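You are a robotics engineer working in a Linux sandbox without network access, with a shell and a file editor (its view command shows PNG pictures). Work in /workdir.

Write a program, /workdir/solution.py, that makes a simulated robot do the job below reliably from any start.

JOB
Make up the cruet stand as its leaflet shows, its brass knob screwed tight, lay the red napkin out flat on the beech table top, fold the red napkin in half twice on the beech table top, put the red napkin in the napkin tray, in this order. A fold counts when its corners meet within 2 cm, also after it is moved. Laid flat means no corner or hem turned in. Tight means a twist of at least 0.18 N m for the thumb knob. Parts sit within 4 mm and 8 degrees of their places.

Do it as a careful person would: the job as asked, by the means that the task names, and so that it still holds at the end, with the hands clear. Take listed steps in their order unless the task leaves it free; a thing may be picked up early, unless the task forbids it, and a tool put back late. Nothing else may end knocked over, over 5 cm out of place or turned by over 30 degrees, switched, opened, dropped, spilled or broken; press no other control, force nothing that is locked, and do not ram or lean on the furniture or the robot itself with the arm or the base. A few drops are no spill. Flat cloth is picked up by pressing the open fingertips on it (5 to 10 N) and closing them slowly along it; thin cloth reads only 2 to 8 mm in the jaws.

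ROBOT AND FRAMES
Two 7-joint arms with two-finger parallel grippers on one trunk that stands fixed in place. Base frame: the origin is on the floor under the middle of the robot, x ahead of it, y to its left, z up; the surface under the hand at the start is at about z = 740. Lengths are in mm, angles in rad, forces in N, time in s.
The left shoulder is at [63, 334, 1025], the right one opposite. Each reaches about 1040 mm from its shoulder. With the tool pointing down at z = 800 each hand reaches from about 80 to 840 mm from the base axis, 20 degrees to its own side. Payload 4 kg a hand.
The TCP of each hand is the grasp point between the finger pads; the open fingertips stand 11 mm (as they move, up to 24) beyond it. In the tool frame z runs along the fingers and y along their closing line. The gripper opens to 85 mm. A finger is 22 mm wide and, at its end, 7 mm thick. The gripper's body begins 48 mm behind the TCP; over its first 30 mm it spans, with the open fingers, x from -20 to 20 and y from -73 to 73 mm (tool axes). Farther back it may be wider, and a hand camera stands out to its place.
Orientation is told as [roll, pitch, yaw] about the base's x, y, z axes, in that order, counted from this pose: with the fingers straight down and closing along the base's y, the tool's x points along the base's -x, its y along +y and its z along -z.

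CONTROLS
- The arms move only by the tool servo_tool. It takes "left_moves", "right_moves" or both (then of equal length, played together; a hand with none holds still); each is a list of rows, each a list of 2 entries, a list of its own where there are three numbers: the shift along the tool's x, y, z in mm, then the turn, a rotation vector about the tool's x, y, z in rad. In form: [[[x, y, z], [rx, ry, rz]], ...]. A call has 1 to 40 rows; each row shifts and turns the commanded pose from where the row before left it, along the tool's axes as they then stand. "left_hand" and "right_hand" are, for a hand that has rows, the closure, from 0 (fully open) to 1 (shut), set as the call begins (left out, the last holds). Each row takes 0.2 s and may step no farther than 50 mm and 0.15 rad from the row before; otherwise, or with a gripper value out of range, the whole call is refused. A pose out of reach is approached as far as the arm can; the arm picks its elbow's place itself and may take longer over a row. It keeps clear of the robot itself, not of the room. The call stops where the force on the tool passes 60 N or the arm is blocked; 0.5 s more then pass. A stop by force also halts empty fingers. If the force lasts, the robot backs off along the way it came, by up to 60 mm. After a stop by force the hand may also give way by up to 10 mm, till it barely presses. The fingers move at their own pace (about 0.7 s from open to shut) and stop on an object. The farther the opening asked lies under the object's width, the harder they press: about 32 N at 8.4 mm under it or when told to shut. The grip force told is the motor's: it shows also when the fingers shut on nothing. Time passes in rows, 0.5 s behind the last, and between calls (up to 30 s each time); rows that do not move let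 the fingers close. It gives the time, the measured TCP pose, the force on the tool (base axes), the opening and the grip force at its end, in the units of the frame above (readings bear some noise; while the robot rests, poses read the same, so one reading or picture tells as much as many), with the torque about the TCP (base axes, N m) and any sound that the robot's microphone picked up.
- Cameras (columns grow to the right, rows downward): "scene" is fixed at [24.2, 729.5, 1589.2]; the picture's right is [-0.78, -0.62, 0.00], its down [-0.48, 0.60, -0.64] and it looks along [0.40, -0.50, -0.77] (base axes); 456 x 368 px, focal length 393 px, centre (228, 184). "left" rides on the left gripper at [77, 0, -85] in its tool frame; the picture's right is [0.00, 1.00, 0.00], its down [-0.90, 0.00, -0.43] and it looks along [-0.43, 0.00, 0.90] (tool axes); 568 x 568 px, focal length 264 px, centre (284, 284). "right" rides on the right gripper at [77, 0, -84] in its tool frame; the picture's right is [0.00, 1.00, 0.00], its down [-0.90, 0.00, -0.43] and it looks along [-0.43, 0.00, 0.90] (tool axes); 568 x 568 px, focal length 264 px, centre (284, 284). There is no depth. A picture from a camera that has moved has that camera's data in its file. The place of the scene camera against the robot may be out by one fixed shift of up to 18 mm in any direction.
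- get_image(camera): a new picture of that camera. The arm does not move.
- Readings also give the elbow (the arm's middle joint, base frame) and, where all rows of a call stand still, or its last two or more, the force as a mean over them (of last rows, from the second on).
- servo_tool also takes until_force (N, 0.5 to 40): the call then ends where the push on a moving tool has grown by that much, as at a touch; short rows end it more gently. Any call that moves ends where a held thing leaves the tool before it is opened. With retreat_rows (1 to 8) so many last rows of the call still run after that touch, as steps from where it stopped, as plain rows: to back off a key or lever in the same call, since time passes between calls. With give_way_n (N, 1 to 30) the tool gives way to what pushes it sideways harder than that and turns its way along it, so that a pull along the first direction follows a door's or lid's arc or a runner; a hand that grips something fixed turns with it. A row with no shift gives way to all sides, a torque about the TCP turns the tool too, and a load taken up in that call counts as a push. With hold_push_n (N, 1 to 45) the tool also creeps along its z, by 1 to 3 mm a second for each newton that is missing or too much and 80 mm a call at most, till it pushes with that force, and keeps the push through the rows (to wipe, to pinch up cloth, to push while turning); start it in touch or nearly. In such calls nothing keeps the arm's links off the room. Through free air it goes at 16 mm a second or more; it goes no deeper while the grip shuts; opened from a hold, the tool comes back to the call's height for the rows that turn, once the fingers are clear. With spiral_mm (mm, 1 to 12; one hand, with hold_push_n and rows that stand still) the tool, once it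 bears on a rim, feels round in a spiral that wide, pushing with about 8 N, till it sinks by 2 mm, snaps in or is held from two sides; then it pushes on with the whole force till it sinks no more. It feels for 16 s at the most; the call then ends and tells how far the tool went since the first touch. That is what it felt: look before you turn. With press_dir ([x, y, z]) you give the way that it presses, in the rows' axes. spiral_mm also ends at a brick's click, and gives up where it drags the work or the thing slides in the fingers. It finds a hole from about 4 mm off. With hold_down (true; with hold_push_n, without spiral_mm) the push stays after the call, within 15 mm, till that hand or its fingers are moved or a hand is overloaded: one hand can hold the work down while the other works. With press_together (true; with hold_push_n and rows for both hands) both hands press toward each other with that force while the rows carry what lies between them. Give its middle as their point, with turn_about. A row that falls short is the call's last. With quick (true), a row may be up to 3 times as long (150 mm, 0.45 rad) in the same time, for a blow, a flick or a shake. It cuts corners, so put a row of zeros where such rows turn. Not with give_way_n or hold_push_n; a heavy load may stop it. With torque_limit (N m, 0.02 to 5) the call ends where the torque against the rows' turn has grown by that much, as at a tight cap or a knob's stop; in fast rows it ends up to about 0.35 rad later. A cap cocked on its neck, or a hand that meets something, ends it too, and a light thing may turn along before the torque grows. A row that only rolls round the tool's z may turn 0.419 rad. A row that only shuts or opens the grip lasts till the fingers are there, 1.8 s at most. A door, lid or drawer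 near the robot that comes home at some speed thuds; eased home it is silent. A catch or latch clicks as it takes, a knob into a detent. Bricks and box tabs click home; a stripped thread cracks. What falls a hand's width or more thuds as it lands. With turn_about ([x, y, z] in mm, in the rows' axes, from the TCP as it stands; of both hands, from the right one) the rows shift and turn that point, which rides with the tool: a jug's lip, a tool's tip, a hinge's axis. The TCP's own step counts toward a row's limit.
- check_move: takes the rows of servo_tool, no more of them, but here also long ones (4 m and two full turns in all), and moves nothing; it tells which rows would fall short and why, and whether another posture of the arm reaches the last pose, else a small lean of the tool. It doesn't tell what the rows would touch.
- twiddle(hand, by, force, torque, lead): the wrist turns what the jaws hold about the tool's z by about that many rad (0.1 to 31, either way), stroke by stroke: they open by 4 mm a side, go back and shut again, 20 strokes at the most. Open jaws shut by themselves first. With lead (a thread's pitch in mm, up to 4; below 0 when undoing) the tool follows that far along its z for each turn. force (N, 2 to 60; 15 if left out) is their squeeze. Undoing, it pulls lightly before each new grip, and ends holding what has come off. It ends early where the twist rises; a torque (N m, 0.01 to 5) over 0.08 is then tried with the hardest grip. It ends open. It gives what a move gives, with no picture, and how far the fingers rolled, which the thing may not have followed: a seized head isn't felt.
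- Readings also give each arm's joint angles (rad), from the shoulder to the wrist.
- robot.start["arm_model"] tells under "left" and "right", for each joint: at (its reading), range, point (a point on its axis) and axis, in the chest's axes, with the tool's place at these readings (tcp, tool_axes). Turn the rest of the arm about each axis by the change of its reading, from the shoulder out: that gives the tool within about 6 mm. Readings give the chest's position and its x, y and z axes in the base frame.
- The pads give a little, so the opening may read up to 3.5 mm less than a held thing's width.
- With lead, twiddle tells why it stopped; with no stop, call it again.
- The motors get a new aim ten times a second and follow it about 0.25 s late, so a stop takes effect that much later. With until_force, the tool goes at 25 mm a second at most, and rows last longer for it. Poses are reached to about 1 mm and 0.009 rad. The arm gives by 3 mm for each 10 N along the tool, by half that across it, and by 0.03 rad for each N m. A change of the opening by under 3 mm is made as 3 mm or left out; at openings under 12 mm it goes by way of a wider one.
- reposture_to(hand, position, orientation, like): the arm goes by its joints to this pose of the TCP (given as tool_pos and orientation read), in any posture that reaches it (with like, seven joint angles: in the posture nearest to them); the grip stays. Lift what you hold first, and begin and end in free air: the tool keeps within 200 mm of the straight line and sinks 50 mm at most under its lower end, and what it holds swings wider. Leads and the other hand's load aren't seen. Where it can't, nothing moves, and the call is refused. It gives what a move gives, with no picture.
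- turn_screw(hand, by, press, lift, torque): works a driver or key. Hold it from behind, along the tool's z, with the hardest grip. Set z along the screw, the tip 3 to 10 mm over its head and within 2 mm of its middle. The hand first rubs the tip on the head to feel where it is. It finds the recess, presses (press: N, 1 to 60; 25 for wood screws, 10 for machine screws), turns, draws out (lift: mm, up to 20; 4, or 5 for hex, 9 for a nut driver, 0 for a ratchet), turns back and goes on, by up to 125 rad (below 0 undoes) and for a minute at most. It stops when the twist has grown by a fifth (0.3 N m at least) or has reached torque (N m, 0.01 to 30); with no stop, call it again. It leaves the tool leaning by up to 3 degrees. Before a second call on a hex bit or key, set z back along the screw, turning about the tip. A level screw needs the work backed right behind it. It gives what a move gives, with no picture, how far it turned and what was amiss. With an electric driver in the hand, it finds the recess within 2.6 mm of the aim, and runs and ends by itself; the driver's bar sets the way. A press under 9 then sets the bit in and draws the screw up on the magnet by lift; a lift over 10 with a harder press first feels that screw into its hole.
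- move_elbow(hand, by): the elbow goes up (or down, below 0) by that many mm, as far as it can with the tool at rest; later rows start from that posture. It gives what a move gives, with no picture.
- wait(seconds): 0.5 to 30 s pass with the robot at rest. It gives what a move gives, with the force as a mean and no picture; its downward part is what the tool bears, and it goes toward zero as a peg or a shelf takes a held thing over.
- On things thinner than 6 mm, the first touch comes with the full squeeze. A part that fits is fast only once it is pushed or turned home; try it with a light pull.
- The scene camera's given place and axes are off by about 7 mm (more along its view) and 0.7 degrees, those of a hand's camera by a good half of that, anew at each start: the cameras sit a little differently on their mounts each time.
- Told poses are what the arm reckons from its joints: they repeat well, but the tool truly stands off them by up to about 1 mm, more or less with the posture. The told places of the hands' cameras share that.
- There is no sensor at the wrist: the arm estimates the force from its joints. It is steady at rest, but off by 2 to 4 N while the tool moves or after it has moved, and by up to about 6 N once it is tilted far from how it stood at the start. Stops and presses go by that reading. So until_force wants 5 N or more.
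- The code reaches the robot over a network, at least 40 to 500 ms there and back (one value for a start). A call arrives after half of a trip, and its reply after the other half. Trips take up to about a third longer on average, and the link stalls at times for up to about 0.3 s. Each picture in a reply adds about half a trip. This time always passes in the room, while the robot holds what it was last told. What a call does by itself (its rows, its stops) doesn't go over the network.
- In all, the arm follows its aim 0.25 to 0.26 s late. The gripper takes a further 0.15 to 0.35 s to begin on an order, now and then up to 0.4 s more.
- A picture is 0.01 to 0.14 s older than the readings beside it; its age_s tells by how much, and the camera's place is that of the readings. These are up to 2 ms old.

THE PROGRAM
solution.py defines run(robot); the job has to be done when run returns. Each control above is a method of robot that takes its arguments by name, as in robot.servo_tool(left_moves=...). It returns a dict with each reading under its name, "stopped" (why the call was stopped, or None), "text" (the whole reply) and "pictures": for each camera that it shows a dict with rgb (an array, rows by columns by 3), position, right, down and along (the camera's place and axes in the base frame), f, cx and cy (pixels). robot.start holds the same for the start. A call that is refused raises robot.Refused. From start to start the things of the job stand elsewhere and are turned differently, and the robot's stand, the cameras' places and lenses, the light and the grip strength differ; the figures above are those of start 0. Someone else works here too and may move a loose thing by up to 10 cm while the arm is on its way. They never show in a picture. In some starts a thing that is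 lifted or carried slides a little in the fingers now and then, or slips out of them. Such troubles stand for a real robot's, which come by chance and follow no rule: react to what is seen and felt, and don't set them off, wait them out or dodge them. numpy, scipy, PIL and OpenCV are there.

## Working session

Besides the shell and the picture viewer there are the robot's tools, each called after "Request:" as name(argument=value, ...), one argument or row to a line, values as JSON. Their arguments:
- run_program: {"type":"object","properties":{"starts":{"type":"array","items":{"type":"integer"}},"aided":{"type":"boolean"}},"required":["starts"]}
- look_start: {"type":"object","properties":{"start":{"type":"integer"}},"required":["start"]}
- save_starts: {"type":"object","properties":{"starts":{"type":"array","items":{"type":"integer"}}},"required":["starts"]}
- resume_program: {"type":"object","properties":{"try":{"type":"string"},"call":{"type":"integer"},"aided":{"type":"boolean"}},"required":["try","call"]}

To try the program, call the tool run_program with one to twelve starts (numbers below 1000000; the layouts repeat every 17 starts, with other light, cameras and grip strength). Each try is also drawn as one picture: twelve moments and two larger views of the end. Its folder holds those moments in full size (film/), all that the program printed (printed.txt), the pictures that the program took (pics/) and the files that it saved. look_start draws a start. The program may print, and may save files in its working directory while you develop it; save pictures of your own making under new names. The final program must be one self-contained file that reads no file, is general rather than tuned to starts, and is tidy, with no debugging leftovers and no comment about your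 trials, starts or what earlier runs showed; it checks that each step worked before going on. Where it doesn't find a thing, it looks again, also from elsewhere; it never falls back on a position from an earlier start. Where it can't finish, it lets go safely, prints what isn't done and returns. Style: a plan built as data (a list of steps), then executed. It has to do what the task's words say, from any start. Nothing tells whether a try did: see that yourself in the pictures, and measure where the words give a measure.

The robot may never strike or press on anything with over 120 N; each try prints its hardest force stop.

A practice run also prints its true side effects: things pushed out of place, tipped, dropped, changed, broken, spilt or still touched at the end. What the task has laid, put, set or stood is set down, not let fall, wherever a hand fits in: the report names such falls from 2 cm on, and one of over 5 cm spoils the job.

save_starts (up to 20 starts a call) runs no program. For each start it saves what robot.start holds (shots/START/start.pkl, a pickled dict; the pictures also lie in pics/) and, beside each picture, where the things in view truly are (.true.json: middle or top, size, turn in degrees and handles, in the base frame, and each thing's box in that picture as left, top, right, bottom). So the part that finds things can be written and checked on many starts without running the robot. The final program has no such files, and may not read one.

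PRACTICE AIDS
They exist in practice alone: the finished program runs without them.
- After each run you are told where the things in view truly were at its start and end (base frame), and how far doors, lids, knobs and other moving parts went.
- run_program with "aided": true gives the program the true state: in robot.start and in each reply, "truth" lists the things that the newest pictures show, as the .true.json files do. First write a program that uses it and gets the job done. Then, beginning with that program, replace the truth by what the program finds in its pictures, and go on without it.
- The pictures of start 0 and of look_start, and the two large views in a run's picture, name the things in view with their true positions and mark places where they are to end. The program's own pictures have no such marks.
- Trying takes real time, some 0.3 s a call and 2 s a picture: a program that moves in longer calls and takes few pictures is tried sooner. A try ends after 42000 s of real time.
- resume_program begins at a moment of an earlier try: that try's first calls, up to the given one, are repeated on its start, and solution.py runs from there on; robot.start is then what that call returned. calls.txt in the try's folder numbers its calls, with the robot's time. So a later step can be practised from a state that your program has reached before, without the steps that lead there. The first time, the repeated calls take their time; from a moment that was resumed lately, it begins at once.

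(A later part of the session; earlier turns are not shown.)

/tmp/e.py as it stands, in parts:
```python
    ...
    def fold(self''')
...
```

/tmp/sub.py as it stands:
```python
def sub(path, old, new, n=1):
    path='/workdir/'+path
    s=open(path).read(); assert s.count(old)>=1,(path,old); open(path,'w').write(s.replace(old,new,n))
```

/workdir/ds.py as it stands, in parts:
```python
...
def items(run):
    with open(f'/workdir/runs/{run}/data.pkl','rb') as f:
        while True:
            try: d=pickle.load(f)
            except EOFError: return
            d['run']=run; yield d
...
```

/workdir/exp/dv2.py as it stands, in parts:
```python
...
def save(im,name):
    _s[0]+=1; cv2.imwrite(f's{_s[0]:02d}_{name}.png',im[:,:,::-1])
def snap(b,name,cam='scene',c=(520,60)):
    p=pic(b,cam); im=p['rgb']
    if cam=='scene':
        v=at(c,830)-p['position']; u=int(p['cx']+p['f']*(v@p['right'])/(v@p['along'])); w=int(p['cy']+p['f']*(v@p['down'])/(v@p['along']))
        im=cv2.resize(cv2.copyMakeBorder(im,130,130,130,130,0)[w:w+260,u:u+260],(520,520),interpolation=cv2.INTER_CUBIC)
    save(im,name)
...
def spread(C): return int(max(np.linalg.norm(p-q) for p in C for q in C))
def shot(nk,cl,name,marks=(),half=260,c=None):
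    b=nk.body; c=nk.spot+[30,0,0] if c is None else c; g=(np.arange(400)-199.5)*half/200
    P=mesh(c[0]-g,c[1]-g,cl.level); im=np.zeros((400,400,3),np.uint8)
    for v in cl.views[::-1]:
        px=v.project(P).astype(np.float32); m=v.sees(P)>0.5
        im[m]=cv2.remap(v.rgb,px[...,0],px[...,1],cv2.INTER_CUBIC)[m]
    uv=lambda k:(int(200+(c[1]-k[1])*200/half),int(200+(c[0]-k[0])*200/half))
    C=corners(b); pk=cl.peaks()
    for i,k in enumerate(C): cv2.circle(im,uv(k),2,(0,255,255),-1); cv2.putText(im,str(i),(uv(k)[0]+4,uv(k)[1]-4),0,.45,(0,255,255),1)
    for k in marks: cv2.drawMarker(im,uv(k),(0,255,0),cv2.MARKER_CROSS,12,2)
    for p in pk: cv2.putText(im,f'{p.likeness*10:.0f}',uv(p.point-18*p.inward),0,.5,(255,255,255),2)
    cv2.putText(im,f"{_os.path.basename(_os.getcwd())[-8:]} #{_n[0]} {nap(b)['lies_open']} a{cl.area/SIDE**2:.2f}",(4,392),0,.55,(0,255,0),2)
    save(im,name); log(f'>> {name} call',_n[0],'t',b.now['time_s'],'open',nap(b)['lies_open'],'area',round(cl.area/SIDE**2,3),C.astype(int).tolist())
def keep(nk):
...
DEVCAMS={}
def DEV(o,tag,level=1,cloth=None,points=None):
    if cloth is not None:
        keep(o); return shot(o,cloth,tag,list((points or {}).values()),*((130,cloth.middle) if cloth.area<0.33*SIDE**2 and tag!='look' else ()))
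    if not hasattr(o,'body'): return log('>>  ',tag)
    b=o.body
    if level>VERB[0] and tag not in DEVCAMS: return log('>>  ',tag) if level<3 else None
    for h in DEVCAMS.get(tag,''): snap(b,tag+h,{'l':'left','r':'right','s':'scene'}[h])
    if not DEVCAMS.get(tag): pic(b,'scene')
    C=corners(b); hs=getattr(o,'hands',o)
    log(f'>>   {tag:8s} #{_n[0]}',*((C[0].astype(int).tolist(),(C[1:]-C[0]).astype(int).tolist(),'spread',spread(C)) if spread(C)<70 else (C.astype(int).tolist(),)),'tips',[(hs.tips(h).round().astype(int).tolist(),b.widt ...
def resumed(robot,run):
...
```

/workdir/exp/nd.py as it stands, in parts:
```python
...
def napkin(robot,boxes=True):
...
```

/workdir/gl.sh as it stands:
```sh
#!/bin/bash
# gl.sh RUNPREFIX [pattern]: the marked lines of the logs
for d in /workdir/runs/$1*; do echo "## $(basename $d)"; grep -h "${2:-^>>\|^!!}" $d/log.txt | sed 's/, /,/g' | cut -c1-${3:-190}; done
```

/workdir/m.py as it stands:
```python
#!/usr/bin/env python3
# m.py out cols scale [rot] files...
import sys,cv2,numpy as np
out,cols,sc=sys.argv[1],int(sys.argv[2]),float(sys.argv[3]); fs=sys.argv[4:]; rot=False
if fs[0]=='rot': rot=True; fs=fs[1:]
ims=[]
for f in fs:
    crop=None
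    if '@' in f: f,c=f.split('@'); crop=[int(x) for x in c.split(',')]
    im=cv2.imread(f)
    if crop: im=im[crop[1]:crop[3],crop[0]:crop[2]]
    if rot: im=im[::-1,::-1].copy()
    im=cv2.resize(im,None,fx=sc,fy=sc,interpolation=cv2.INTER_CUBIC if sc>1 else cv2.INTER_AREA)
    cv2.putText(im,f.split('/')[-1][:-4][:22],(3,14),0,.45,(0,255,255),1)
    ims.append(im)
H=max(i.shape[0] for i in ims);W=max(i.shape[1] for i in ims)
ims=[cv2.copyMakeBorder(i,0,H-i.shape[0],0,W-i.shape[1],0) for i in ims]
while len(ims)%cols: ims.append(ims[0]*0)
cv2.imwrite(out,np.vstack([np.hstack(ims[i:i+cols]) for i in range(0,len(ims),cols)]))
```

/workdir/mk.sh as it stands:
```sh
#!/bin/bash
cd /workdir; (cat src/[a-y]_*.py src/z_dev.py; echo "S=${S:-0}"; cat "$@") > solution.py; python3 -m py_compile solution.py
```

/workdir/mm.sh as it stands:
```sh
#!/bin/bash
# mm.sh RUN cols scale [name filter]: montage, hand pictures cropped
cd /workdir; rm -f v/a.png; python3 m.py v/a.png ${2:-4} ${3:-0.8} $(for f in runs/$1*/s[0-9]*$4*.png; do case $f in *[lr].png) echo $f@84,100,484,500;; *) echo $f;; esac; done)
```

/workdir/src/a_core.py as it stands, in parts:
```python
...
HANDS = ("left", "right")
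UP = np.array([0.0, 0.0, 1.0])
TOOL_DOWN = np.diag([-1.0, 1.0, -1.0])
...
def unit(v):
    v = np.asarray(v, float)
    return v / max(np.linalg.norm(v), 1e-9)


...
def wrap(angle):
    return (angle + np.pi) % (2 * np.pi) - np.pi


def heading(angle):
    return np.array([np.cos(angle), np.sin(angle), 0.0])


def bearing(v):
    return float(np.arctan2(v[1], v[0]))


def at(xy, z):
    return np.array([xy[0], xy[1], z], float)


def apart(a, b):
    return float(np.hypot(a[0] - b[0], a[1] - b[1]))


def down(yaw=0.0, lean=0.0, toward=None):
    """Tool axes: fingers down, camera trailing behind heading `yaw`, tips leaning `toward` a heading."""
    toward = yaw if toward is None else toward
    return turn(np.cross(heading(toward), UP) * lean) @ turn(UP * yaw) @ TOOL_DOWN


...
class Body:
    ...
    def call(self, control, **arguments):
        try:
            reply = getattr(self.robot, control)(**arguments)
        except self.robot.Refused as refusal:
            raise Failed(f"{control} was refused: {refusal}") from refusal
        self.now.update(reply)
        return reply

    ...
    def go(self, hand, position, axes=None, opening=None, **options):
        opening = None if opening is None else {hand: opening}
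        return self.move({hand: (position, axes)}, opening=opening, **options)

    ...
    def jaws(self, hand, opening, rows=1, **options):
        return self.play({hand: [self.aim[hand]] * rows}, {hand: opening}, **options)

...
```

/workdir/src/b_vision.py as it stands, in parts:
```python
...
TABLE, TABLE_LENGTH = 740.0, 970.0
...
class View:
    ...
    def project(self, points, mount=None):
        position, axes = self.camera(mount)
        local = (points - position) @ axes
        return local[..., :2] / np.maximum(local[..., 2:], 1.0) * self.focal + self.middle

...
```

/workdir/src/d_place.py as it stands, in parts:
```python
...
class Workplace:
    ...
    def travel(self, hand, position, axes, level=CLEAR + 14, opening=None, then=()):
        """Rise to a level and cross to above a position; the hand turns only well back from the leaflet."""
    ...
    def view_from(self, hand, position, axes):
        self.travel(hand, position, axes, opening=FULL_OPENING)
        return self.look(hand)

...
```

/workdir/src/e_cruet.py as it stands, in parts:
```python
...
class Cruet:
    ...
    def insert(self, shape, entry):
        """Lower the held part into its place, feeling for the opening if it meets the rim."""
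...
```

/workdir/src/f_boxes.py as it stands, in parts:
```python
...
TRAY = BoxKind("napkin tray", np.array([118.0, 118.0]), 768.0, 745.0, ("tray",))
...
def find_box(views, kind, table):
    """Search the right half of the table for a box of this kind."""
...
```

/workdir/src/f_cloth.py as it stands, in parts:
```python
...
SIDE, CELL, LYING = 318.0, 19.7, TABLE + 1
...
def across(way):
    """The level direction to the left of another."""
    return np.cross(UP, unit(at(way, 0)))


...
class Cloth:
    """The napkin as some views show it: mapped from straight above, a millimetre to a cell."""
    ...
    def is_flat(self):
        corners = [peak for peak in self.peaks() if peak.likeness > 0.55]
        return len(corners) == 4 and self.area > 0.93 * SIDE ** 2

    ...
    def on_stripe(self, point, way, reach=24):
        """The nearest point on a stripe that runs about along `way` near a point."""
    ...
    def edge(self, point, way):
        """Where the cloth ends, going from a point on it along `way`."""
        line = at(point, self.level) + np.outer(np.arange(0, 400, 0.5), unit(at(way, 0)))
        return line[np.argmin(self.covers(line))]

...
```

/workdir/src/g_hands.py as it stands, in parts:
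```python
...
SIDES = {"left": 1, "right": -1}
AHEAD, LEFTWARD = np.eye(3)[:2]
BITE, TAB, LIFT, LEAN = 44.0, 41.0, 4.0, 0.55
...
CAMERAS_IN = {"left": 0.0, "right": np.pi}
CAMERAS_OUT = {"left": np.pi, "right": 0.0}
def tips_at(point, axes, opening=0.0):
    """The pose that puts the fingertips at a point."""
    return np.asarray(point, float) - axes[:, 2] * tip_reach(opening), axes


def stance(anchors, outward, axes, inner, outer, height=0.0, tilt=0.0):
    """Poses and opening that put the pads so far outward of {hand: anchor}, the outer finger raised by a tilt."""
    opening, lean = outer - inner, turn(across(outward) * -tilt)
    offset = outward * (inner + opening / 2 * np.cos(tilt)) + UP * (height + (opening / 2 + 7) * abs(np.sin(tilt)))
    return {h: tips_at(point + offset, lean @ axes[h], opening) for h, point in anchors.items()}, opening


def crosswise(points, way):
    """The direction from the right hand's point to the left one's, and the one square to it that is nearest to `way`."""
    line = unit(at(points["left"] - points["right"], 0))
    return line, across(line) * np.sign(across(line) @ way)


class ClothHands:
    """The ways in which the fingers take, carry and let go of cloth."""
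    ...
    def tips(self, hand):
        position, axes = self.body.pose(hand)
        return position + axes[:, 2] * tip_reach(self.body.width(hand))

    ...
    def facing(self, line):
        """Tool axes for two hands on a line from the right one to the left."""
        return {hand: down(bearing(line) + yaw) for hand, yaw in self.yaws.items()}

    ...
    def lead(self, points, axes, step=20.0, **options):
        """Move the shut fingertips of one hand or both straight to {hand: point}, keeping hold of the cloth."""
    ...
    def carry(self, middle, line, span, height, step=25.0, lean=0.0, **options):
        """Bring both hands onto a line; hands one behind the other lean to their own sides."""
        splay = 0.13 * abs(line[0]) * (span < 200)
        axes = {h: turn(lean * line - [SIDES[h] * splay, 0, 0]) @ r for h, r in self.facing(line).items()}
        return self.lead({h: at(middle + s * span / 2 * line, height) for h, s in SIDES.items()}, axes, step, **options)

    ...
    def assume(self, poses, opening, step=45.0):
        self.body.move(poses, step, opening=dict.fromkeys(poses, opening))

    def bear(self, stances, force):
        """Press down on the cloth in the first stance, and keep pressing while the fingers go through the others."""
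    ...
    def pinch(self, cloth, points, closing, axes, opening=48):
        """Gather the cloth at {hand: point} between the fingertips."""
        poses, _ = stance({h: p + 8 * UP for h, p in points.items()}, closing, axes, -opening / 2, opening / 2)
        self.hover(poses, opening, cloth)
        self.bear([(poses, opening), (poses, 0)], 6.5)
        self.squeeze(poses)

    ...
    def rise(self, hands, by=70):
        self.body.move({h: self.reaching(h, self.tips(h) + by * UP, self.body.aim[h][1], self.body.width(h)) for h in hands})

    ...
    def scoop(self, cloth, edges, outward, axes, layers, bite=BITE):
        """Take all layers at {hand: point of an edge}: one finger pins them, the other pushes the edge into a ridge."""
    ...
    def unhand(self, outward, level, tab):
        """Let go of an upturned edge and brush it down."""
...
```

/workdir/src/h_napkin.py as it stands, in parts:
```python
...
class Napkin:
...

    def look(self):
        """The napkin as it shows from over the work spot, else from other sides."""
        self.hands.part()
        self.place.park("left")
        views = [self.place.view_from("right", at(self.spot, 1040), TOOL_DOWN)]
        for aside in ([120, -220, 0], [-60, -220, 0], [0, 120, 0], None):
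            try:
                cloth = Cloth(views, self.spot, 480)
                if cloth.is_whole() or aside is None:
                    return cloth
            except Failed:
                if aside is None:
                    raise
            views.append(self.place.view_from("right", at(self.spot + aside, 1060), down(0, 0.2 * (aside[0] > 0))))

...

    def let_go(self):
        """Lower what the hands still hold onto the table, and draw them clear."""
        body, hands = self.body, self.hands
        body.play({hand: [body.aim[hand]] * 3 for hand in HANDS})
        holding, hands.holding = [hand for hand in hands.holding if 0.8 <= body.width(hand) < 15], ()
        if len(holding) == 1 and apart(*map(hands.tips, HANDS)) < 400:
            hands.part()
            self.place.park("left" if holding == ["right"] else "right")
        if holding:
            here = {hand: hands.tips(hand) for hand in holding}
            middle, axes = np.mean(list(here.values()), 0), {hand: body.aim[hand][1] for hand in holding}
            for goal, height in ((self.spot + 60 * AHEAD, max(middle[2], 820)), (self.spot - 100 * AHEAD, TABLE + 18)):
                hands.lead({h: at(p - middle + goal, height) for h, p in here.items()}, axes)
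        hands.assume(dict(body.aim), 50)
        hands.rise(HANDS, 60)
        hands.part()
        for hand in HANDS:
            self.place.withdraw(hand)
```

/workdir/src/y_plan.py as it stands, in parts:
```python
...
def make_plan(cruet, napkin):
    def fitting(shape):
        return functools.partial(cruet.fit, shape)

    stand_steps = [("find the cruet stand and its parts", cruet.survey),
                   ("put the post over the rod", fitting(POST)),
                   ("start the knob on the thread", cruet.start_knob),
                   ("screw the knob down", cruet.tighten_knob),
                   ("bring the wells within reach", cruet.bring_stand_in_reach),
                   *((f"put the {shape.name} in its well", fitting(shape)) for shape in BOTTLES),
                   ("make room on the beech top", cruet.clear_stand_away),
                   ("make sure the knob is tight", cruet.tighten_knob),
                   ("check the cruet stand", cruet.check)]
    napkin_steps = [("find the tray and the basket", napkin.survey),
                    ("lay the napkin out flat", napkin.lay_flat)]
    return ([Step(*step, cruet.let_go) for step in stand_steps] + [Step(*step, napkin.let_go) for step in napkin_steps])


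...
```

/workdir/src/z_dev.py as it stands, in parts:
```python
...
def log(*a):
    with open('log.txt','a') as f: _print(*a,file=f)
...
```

```bash
cd /workdir; python3 - <<'E'
import sys; sys.path.insert(0,'/tmp')
from sub import sub
sub('src/f_cloth.py','self.area > 0.93 * SIDE ** 2','self.area > 0.915 * SIDE ** 2')
sub('src/h_napkin.py','''    def let_go(self):
''','''    # ---- folding

    def halve(self, cloth):
        """Lift the flat napkin by its middle stripe and draw it down toward the robot, so that its halves meet."""
        hands, way, hang = self.hands, -AHEAD, SIDE / 2 - 20
        middles = {h: (cloth.corner(way, s * LEFTWARD) + cloth.corner(-way, s * LEFTWARD)) / 2 for h, s in SIDES.items()}
        line, hands.yaws = unit(middles["left"] - middles["right"]), CAMERAS_IN
        points = {h: cloth.on_stripe(middles[h] - s * 28 * line, line) for h, s in SIDES.items()}
        hands.pinch(cloth, points, across(line), hands.facing(line))
        middle, span = np.mean(list(points.values()), 0), apart(*points.values())
        hems = np.r_[max(self.place.table.front + 190, 530), self.spot[1:]]
        hands.carry(middle, line, span, TABLE + hang + 20)
        DEV(self, "up", 2)
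        for along, height in ((-50, hang + 20), (40, hang - 14), (hang - 22, 26), (hang - 10, 16)):
            hands.carry(hems + along * way, LEFTWARD, span, TABLE + height, 20)
        hands.carry(hems + hang * way, LEFTWARD, span, TABLE + 14, lean=-LEAN)
        hands.holding = ()
        hands.assume(self.body.aim, 24)
        hands.carry(hems + (hang + 30) * way, LEFTWARD, span, TABLE + 50, 12, -LEAN)
        hands.carry(hems + (hang + 20) * way, LEFTWARD, span, TABLE + 110)

    def quarter(self, cloth):
        """Take the halved napkin by its right end and carry that over onto the left end."""
        hands, way, top = self.hands, LEFTWARD, TABLE + 4
        goals = {h: cloth.corner(way, s * AHEAD) for h, s in SIDES.items()}
        corners = {h: cloth.corner(-way, s * AHEAD) for h, s in SIDES.items()}
        (first_line, outward), hands.yaws = crosswise(corners, -way), CAMERAS_OUT
        edges = {h: cloth.edge(corners[h] - s * 21 * first_line - 25 * outward, outward) for h, s in SIDES.items()}
        hands.scoop(cloth, edges, outward, hands.facing(first_line), 2)
        DEV(self, "scooped")
        held = [hands.tips(hand) for hand in HANDS]
        start, span = np.mean(held, 0), apart(*held)
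        line, ahead = crosswise(goals, way)
        end = np.mean(list(goals.values()), 0) - TAB * ahead
        for share, height in ((0.08, 28), (0.5, 0.43 * apart(start, end)), (0.8, 66)):
            hands.carry(start + share * (end - start), unit(first_line + share * (line - first_line)), span, top + height)
        for hand, sign in SIDES.items():
            corner = Cloth([self.place.look(hand)], goals[hand], 130, top).corner(ahead, sign * line)
            log(">>   again", hand, (corner - goals[hand]).round(1))
            if apart(corner, goals[hand]) < 25:
                goals[hand] = corner
        DEV(self, "above")
        line, ahead = crosswise(goals, way)
        end = np.mean(list(goals.values()), 0) - TAB * ahead
        hands.carry(end - 14 * ahead, line, span, top + 36)
        hands.carry(end, line, span, top + 12, 10)
        DEV(self, "down")
        hands.unhand(ahead, top + 4, TAB)

    def fold_once(self):
        self.halve(self.look())
        DEV(self, "strip", 1, self.look())

    def fold_twice(self):
        self.quarter(self.look())
        DEV(self, "packet", 1, self.look())

    # ---- stowing

    def stow(self):
        """Draw the folded napkin by its spine over the tray's rim, low, so that its layers stay together."""
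        hands, hand, cloth = self.hands, "right", self.look()
        self.tray = find_box([self.place.view_from(hand, at(self.tray.middle, 1040), TOOL_DOWN)], TRAY, self.place.table)
        line, outward = crosswise({h: cloth.corner(-LEFTWARD, s * AHEAD) for h, s in SIDES.items()}, -LEFTWARD)
        hands.scoop(cloth, {hand: cloth.edge(cloth.middle, outward)}, outward, {hand: down(bearing(line))}, 4, 66)
        DEV(self, "scooped")
        yaw = wrap(4 * self.tray.angle) / 4
        way = heading(yaw - np.pi / 2)
        hands.lead({hand: hands.tips(hand) + 25 * outward + 30 * UP}, {hand: down(bearing(line))})
        for along, height in ((-160, 55), (-50, 60), (25, 45), (35, 12)):
            hands.lead({hand: self.tray.middle + along * way + height * UP}, {hand: down(yaw)})
            DEV(self, "drag")
        hands.holding = ()
        self.body.jaws(hand, 40)
        hands.rise([hand], 100)
        DEV(self, "stowed", 1, Cloth([self.place.view_from(hand, at(self.tray.middle, 1000), TOOL_DOWN)], self.tray.middle, 200, TRAY.floor + 6))

    def let_go(self):
''')
sub('src/y_plan.py','''("lay the napkin out flat", napkin.lay_flat)]''','''("lay the napkin out flat", napkin.lay_flat),
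                    ("fold the napkin in half", napkin.fold_once),
                    ("fold the napkin in half again", napkin.fold_twice),
                    ("put the napkin in the tray", napkin.stow)]''')
sub('exp/dv2.py',"'area',round(cl.area/SIDE**2,3),C.astype(int).tolist())","'area',round(cl.area/SIDE**2,3),*brief(C))")
sub('exp/dv2.py',"*((C[0].astype(int).tolist(),(C[1:]-C[0]).astype(int).tolist(),'spread',spread(C)) if spread(C)<70 else (C.astype(int).tolist(),)),","*brief(C),")
sub('exp/dv2.py',"def shot(",'''def brief(C):
    I=lambda v:np.round(v).astype(int).tolist()
    if spread(C)<75:
        o=np.argsort(C[:,2]); H=C*[1,1,0]
        return 'order',''.join(map(str,o)),I(C[o[0]]),I(C[o[1:]]-C[o[0]]),'SPREAD',spread(C),spread(H)
    for a,b,c,d in ((0,1,3,2),(0,3,1,2)):
        if max(np.linalg.norm(C[a]-C[b]),np.linalg.norm(C[c]-C[d]))<75:
            out=[]
            for i,j in sorted(((a,b),(c,d)),key=lambda p:-C[p[0]][1]):
                if C[i][2]>C[j][2]: i,j=j,i
                out+=[f'{i}{j}',I(C[i]),I(C[j]-C[i])]
            return out
    return (I(C),)
def shot(''')
sub('src/h_napkin.py','''    def look(self):
''','''    def look(self):
''')
E
cat > exp/j3.py <<'E'
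DEVCAMS.update(scooped='lr',down='lr',pressed='lr')
def run(robot):
    nk,b=resumed(robot,'094')
    for step in make_plan(nk.cruet,nk)[-3:]: step.action()
E
S=4 ./mk.sh exp/dv2.py exp/j3.py
```

```text
(no output)
```

Request:
resume_program(
  try="096_start4",
  call=429,
  aided=true,
)

```text
start 4: the program crashed; ended at 929 s after 19 calls; force stops 0; side effects: tt napkin is still touched; picture: runs/097_start4/film.png
truly, at the start (base frame, mm): cruet stand middle [565.0, 253.0, 803.0], turned -69.0 degrees; handle post middle [419.0, 491.0, 796.0], turned -93.0 degrees; salt shaker middle [400.0, 207.0, 778.0], turned 45.0 degrees; pepper shaker middle [279.0, 488.0, 778.0], turned 118.0 degrees; sesame oil cruet middle [468.0, 397.0, 784.0], turned -160.0 degrees; rice vinegar cruet middle [373.0, 306.0, 784.0], turned 91.0 degrees; thumb knob middle [346.0, 537.0, 756.0], turned 165.0 degrees; red napkin middle [661.0, -243.0, 770.0], its own corners [[610.0, -124.0, 759.0], [573.0, -307.0, 756.0], [730.0, -357.0, 757.0], [742.0, -178.0, 757.0]], 32% lying open; beech table top top [598.0, 50.0, 740.0], turned -90.0 degrees; napkin tray top [408.0, -270.0, 745.0], turned -90.0 degrees; linen basket middle [659.0, -244.0, 758.0], turned -95.0 degrees; peg board middle [389.0, 492.0, 755.0], turned -93.0 degrees; napkin tray middle [408.0, -270.0, 754.0], turned -90.0 degrees; leaflet middle [800.0, 292.0, 873.0], turned -86.0 degrees
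truly, at the end (base frame, mm): cruet stand middle [563.0, 441.0, 803.0], turned -69.0 degrees; handle post middle [562.0, 441.0, 810.0], turned -75.0 degrees; salt shaker middle [512.0, 462.0, 790.0], turned 30.0 degrees; pepper shaker middle [540.0, 390.0, 790.0], turned -159.0 degrees; sesame oil cruet middle [584.0, 491.0, 796.0], turned 87.0 degrees; rice vinegar cruet middle [614.0, 418.0, 796.0], turned -120.0 degrees; thumb knob middle [563.0, 441.0, 865.0], turned 165.0 degrees; red napkin middle [455.0, 67.0, 745.0], its own corners [[506.0, 230.0, 741.0], [528.0, -82.0, 742.0], [523.0, -93.0, 746.0], [519.0, 205.0, 741.0]], 50% lying open; beech table top top [598.0, 50.0, 740.0], turned -90.0 degrees; napkin tray middle [408.0, -270.0, 754.0], turned -90.0 degrees; peg board middle [389.0, 492.0, 755.0], turned -92.0 degrees; linen basket middle [657.0, -244.0, 758.0], turned -94.0 degrees; leaflet middle [800.0, 292.0, 873.0], turned -86.0 degrees
Traceback (most recent call last):
  File "solution.py", line 2202, in run
    for step in make_plan(nk.cruet,nk)[-3:]: step.action()
                                             ~~~~~~~~~~~^^
  File "solution.py", line 1989, in fold_once
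    self.halve(self.look())
    ~~~~~~~~~~^^^^^^^^^^^^^
  File "solution.py", line 1954, in halve
    hands.carry(hems + hang * way, LEFTWARD, span, TABLE + 14, lean=-LEAN)
    ~~~~~~~~~~~^^^^^^^^^^^^^^^^^^^^^^^^^^^^^^^^^^^^^^^^^^^^^^^^^^^^^^^^^^^
  File "solution.py", line 1670, in carry
    return self.lead({h: at(middle + s * span / 2 * line, height) for h, s in SIDES.items()}, axes, step, **options)
           ~~~~~~~~~^^^^^^^^^^^^^^^^^^^^^^^^^^^^^^^^^^^^^^^^^^^^^^^^^^^^^^^^^^^^^^^^^^^^^^^^^^^^^^^^^^^^^^^^^^^^^^^^
  File "solution.py", line 1660, in lead
    touched = self.body.move(poses, step, **options)
  File "solution.py", line 236, in move
    return self.play({h: glide(self.aim[h], g, count, spins[h]) for h, g in goals.items()}, **options)
           ~~~~~~~~~^^^^^^^^^^^^^^^^^^^^^^^^^^^^^^^^^^^^^^^^^^^^^^^^^^^^^^^^^^^^^^^^^^^^^^^^^^^^^^^^^^
  File "solution.py", line 196, in play
    raise OutOfReach(f"the {hand} hand cannot reach {np.round(aim_p)}")
<run_path>.OutOfReach: the left hand cannot reach [378. 204. 774.]
```

```bash
cd /workdir; ./gl.sh 097; ./mm.sh 097 6 0.65
```

```text
## 097_start4
>>   same 0.77 0.02
>>   up[ WARN:0@0.006] global loadsave.cpp:275 findDecoder imread_('runs/097*/s[0-9]**.png'): can't open/read file: check file path/integrity
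Traceback (most recent call last):
  File "/workdir/m.py", line 13, in <module>
    im=cv2.resize(im,None,fx=sc,fy=sc,interpolation=cv2.INTER_CUBIC if sc>1 else cv2.INTER_AREA)
cv2.error: OpenCV(4.12.0) /io/opencv/modules/imgproc/src/resize.cpp:4208: error: (-215:Assertion failed) !ssize.empty() in function 'resize'
```

View /workdir/v/a.png

```text
The path /workdir/v/a.png does not exist. Please provide a valid path.
```

```bash
cd /workdir
sed -n '/    def unhand/,/    def part/p' runs/084*/solution.py; for r in 084 085 086; do echo "## $r"; grep -v "^ *File\|^ *~\|^   tips" runs/$r*/printed.txt | sed 's/, /,/g' | cut -c1-130 | head -30; done
```

```text
    def unhand(self, outward, level, tab):
        """Let go of an upturned edge and brush it down."""
        held, axes = {h: at(self.tips(h), level) for h in HANDS}, {h: self.body.aim[h][1] for h in HANDS}
        for inner, opening, height, step in ((-6, 36, 3, 4), (4, 36, 3, 4), (14, 36, 10, 4), (tab + 2, 24, 8, 6),
                                             (tab, 24, 34, 30), (-24, 24, 34, 30), (-24, 24, 6, 30)):
            self.assume(*stance(held, outward, axes, inner, inner + opening, height), step)
            DEV(self, f"u{inner:.0f}_{height}", 1 if height == 8 else 2)
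        self.bear([stance(held, outward, axes, -24, outer) for outer in (0, 12, 24, 36, 46)], 6)
        self.assume(*stance(held, outward, axes, -24, 46, 60))

    def part(self):
## 084
[[643,271,741],[328,265,748],[323,-37,741],[641,-44,741]]
scooped  [[610,268,744],[330,268,748],[324,-39,741],[613,-31,760]]
again left [323.8 268.3 742. ] [-0.7  6.1  1. ]
again right [323.  -38.7 742. ] [-1.6 -1.6  1. ]
above    [[413,273,810],[330,268,748],[324,-39,741],[416,-27,827]]
down     [[363,277,754],[329,270,749],[324,-38,741],[365,-24,771]]
down at call 31
u41_8    [[338,275,756],[330,270,750],[324,-38,741],[329,-32,753]]
fold1    [[329,275,749],[326,272,749],[314,-37,741],[313,-35,748]] gaps [4,7,310,309,312,307]
   call 51 t 496.1 open 0.5 area 0.476
(left the tool)
scooped  [[323,266,750],[326,271,749],[318,-8,741],[323,-16,749]]
again left [469.  258.6 744. ] [-9.1 -6.6  3. ]
again right [324.3 273.  744. ] [ 0.3 -6.   3. ]
above    [[323,267,751],[326,272,749],[317,183,809],[324,173,815]]
down     [323,271,751] [[4,5,-2],[-11,-46,5],[-4,-56,11]] spread 62
down at call 76
u41_8    [321,272,742] [[3,5,0],[-12,-2,11],[-11,19,-1]] spread 24
fold2    [[311,277,742],[314,283,742],[300,266,758],[297,294,740]] gaps [6,33,22,27,22,20]
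   call 95 t 562.8 open 0.29 area 0.259
end      [311,277,742] [[3,6,0],[-11,-11,16],[-14,17,-2]] spread 33
## 085
[[643,271,741],[328,265,748],[323,-37,741],[641,-44,741]]
scooped  [[600,268,742],[328,265,748],[321,-38,741],[601,-36,741]]
again left [323.8 265.7 742. ] [-2.3  3.9  1. ]
again right [319.6 -37.2 742. ] [-5.8 -0.7  1. ]
above    [[413,276,806],[328,265,748],[321,-38,741],[413,-30,807]]
down     [[364,278,751],[331,266,750],[321,-39,741],[361,-27,750]]
down at call 30
u37_3    [[345,266,754],[329,270,744],[321,-39,741],[319,-30,754]]
pressed  [[343,265,754],[330,271,740],[321,-38,740],[314,-31,745]]
fold1    [[343,271,756],[331,270,749],[321,-39,741],[318,-31,753]] gaps [13,14,303,309,311,301]
   call 46 t 486.5 open 0.49 area 0.478
(left the tool)
scooped  [[345,267,756],[335,267,749],[332,4,742],[323,-2,761]]
again left [483.7 257.5 744. ] [ 1.1 -9.   3. ]
again right [333.1 277.7 744. ] [ 2.5 -0.8  3. ]
above    [[345,269,756],[335,267,749],[333,185,807],[324,177,825]]
down     [341,270,756] [[-8,-2,-8],[-8,-40,-2],[-18,-48,16]] spread 53
down at call 73
u37_3    [331,280,741] [[-3,-5,-1],[9,-20,2],[-13,-22,13]] spread 28
pressed  [330,281,741] [[-3,-6,-1],[10,-20,2],[-4,-11,15]] spread 22
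fold2    [[328,282,745],[326,274,742],[337,255,757],[314,272,764]] gaps [8,29,25,26,30,25]
   call 87 t 544.3 open 0.24 area 0.221
end      [328,282,745] [[-2,-8,-3],[9,-27,12],[-14,-10,19]] spread 30
## 086
runs/086_start0/printed.txt:a [ 734. -218.  920.] 0.9709861437734029
runs/086_start0/printed.txt:b [ 680. -228.  895.] 0.7219762918773656
runs/086_start15/printed.txt:a [ 693. -166.  920.] 0.9318639005481096
runs/086_start15/printed.txt:b [ 639. -181.  895.] 0.6829647743253502
```

```bash
cd /workdir; python3 - <<'E'
import re
s=open('src/h_napkin.py').read()
a=s.index('    def halve(self'); b=s.index('    # ---- stowing')
open('exp/old_halve.txt','w').write(s[a:b])
s=s[:a]+'''    def fold(self, cloth, way, layers, insets, shift=0.0):
        """Take the napkin by one end and carry that along `way` onto the other end."""
        hands, side, top = self.hands, across(way) * np.sign(across(way).sum()), TABLE + 2 * layers
        goals = {h: cloth.corner(way, s * side) for h, s in SIDES.items()}
        corners = {h: cloth.corner(-way, s * side) for h, s in SIDES.items()}
        first_line, outward = crosswise(corners, -way)
        hands.yaws = CAMERAS_IN if layers == 1 else CAMERAS_OUT
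        edges = {h: cloth.edge(corners[h] - s * insets[h] * first_line - 25 * outward, outward) for h, s in SIDES.items()}
        hands.scoop(cloth, edges, outward, hands.facing(first_line), layers)
        DEV(self, "scooped")
        held = [hands.tips(hand) for hand in HANDS]
        start, span = np.mean(held, 0), apart(*held)

        def landing():
            line, ahead = crosswise(goals, way)
            return (sum(goals.values()) + (insets["right"] - insets["left"]) * line) / 2 - TAB * ahead + shift, line, ahead

        end, line, ahead = landing()
        for share, height in ((0.08, 28), (0.5, 0.43 * apart(start, end)), (0.8, 66)):
            hands.carry(start + share * (end - start), unit(first_line + share * (line - first_line)), span, top + height)
        for hand, sign in SIDES.items():
            corner = Cloth([self.place.look(hand)], goals[hand], 130, top).corner(ahead, sign * line)
            log(">>   again", hand, (corner - goals[hand]).round(1))
            if apart(corner, goals[hand]) < 25:
                goals[hand] = corner
        end, line, ahead = landing()
        hands.carry(end - 14 * ahead, line, span, top + 36)
        hands.carry(end, line, span, top + 2 * layers + 8, 10)
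        DEV(self, "down")
        hands.unhand(ahead, top + 2 * layers, TAB)

    def fold_once(self):
        self.fold(self.look(), -AHEAD, 1, dict(left=21, right=21), 6 * LEFTWARD)
        DEV(self, "strip", 1, self.look())

    def fold_twice(self):
        self.fold(self.look(), LEFTWARD, 2, dict(left=21, right=21))
        DEV(self, "packet", 1, self.look())

'''+s[b:]
open('src/h_napkin.py','w').write(s)
E
cat >> exp/dv2.py <<'E'
def oblique(nk,name,p,frm,h='right',dist=150,lean=0.8):
    """view of point p from the side `frm` (bearing)"""
    b=nk.body; R=down(frm,-lean); cam=at(p+dist*heading(frm),TABLE+135); pos=cam-R@np.array([77,0,-85.])
    nk.place.travel(h,pos,down(frm),opening=85); b.go(h,at(pos,pos[2]+30),R); v=nk.place.look(h); u=v.project(at(p,748)).astype(int)
    im=cv2.copyMakeBorder(v.rgb,100,100,100,100,0)[u[1]+20:u[1]+180,u[0]+20:u[0]+180]; save(cv2.resize(im,(400,400),interpolation=cv2.INTER_CUBIC),name)
    b.go(h,at(pos,900),down(frm))
E
cat > exp/j4.py <<'E'
DEVCAMS.update(down='lr')
def unhand(self,outward,level,tab):
    held, axes = {h: at(self.tips(h), level) for h in self.holding}, {h: self.body.aim[h][1] for h in self.holding}; self.holding=()
    for inner, opening, height, step in ((-6, 36, 3, 4), (4, 36, 3, 4), (14, 36, 10, 4), (tab + 2, 24, 8, 6),(tab, 24, 34, 30)):
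        self.assume(*stance(held, outward, axes, inner, inner + opening, height), step); DEV(self,f'u{inner:.0f}_{height}')
    snap(self.body,'swept_l','left'); snap(self.body,'swept_r','right')
    self.body.call('wait',seconds=20); DEV(self,'waited')
    # lateral stretch on the tab
    pts={h:at(p+22*outward,TABLE+12) for h,p in held.items()}
    self.lead({h:p+25*UP for h,p in pts.items()},axes,opening=dict.fromkeys(HANDS,0)); self.lead(pts,axes)
    self.bear([({h:tips_at(p+SIDES[h]*k*LEFTWARD,axes[h]) for h,p in pts.items()},0) for k in (0,5,10)],6); DEV(self,'stretching')
    self.rise(HANDS,30); DEV(self,'stretched')
    snap(self.body,'str_l','left'); snap(self.body,'str_r','right')
    self.assume(*stance(held, outward, axes, -24,0,34)); self.assume(*stance(held, outward, axes, -24,0,6))
    self.bear([stance(held, outward, axes, -24, outer) for outer in (0, 12, 24, 36, 46)], 6)
    self.assume(*stance(held, outward, axes, -24, 46, 60)); DEV(self,'ironed')
ClothHands.unhand=unhand
def run(robot):
    nk,b=resumed(robot,'094')
    nk.fold(nk.look(), -AHEAD, 1, dict(left=21, right=50), 6 * LEFTWARD)
    cl=nk.look(); DEV(nk,'strip',1,cl); C=corners(b)
    oblique(nk,'ob',C[1],-np.pi/2,dist=140)
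E
S=4 ./mk.sh exp/dv2.py exp/j4.py
```

```text
(no output)
```

Request:
resume_program(
  try="096_start4",
  call=429,
  aided=true,
)

```text
start 4: the program ran to its end; ended at 995 s after 72 calls; force stops 0; side effects: none; picture: runs/098_start4/film.png
truly, at the start (base frame, mm): cruet stand middle [565.0, 253.0, 803.0], turned -69.0 degrees; handle post middle [419.0, 491.0, 796.0], turned -93.0 degrees; salt shaker middle [400.0, 207.0, 778.0], turned 45.0 degrees; pepper shaker middle [279.0, 488.0, 778.0], turned 118.0 degrees; sesame oil cruet middle [468.0, 397.0, 784.0], turned -160.0 degrees; rice vinegar cruet middle [373.0, 306.0, 784.0], turned 91.0 degrees; thumb knob middle [346.0, 537.0, 756.0], turned 165.0 degrees; red napkin middle [661.0, -243.0, 770.0], its own corners [[610.0, -124.0, 759.0], [573.0, -307.0, 756.0], [730.0, -357.0, 757.0], [742.0, -178.0, 757.0]], 32% lying open; beech table top top [598.0, 50.0, 740.0], turned -90.0 degrees; napkin tray top [408.0, -270.0, 745.0], turned -90.0 degrees; linen basket middle [659.0, -244.0, 758.0], turned -95.0 degrees; peg board middle [389.0, 492.0, 755.0], turned -93.0 degrees; napkin tray middle [408.0, -270.0, 754.0], turned -90.0 degrees; leaflet middle [800.0, 292.0, 873.0], turned -86.0 degrees
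truly, at the end (base frame, mm): cruet stand middle [563.0, 441.0, 803.0], turned -69.0 degrees; handle post middle [562.0, 441.0, 810.0], turned -75.0 degrees; salt shaker middle [512.0, 462.0, 790.0], turned 30.0 degrees; pepper shaker middle [540.0, 390.0, 790.0], turned -159.0 degrees; sesame oil cruet middle [584.0, 491.0, 796.0], turned 87.0 degrees; rice vinegar cruet middle [614.0, 418.0, 796.0], turned -120.0 degrees; thumb knob middle [563.0, 441.0, 865.0], turned 165.0 degrees; red napkin middle [360.0, 72.0, 743.0], its own corners [[268.0, 221.0, 741.0], [319.0, -92.0, 741.0], [291.0, -85.0, 743.0], [274.0, 214.0, 752.0]], 54% lying open; beech table top top [598.0, 50.0, 740.0], turned -90.0 degrees; napkin tray top [408.0, -270.0, 745.0], turned -90.0 degrees; napkin tray middle [408.0, -270.0, 754.0], turned -90.0 degrees; peg board middle [389.0, 492.0, 755.0], turned -92.0 degrees; linen basket middle [657.0, -244.0, 758.0], turned -94.0 degrees; splash collar middle [373.0, -565.0, 753.0], turned -90.0 degrees
```

```bash
cd /workdir; ./gl.sh 098; ./mm.sh 098 4 0.8
```

```text
## 098_start4
>>   same 0.72 0.02
>>   scooped  #19 [[306,226,741],[323,-84,741],[613,-63,754],[585,213,749]] tips [([584,208,748],2.3),([590,-28,742],2.3)]
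>>   again left [-7.2 -3.3  1. ]
>>   again right [6. 2. 1.]
>>   down     #28 03 [289,224,741] [53,-3,13] 12 [325,-84,741] [61,26,12] tips [([342,215,752],2.0),([362,-20,753],2.3)]
>>   u-6_3    #30 03 [289,225,741] [58,-11,17] 12 [323,-84,741] [53,19,6] tips [([330,215,747],36.0),([351,-22,746],36.5)]
>>   u4_3     #32 03 [286,223,741] [50,-11,25] 12 [323,-84,741] [53,20,7] tips [([320,215,747],36.0),([341,-22,746],36.5)]
>>   u14_10   #34 03 [284,223,741] [31,-14,28] 12 [323,-84,742] [49,21,7] tips [([311,213,754],36.0),([331,-23,753],36.5)]
>>   u43_8    #36 03 [285,225,741] [8,-13,12] 12 [323,-84,742] [6,17,23] tips [([288,212,752],24.1),([308,-25,751],24.4)]
>>   u41_34   #38 03 [285,225,741] [8,-13,12] 12 [324,-84,741] [-25,13,11] tips [([289,212,779],24.1),([310,-24,777],24.4)]
>>   waited   #42 03 [285,225,741] [8,-13,12] 12 [324,-84,741] [-25,13,11] tips [([289,212,779],24.1),([310,-24,777],24.4)]
>>   stretching #48 03 [286,227,741] [7,-7,10] 21 [296,-81,741] [30,-10,1] tips [([321,222,742],0.0),([340,-31,742],0.0)]
>>   stretched #50 03 [285,225,741] [6,-8,11] 12 [326,-92,741] [-29,10,0] tips [([320,224,770],0.0),([339,-33,768],0.0)]
>>   ironed   #61 03 [268,221,741] [6,-7,11] 12 [319,-92,741] [-28,7,2] tips [([331,214,804],70.8),([352,-22,803],69.9)]
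>> strip call 68 t 987.4 open 0.54 area 0.514 03 [268,221,741] [6,-7,11] 12 [319,-92,741] [-28,7,2]
```

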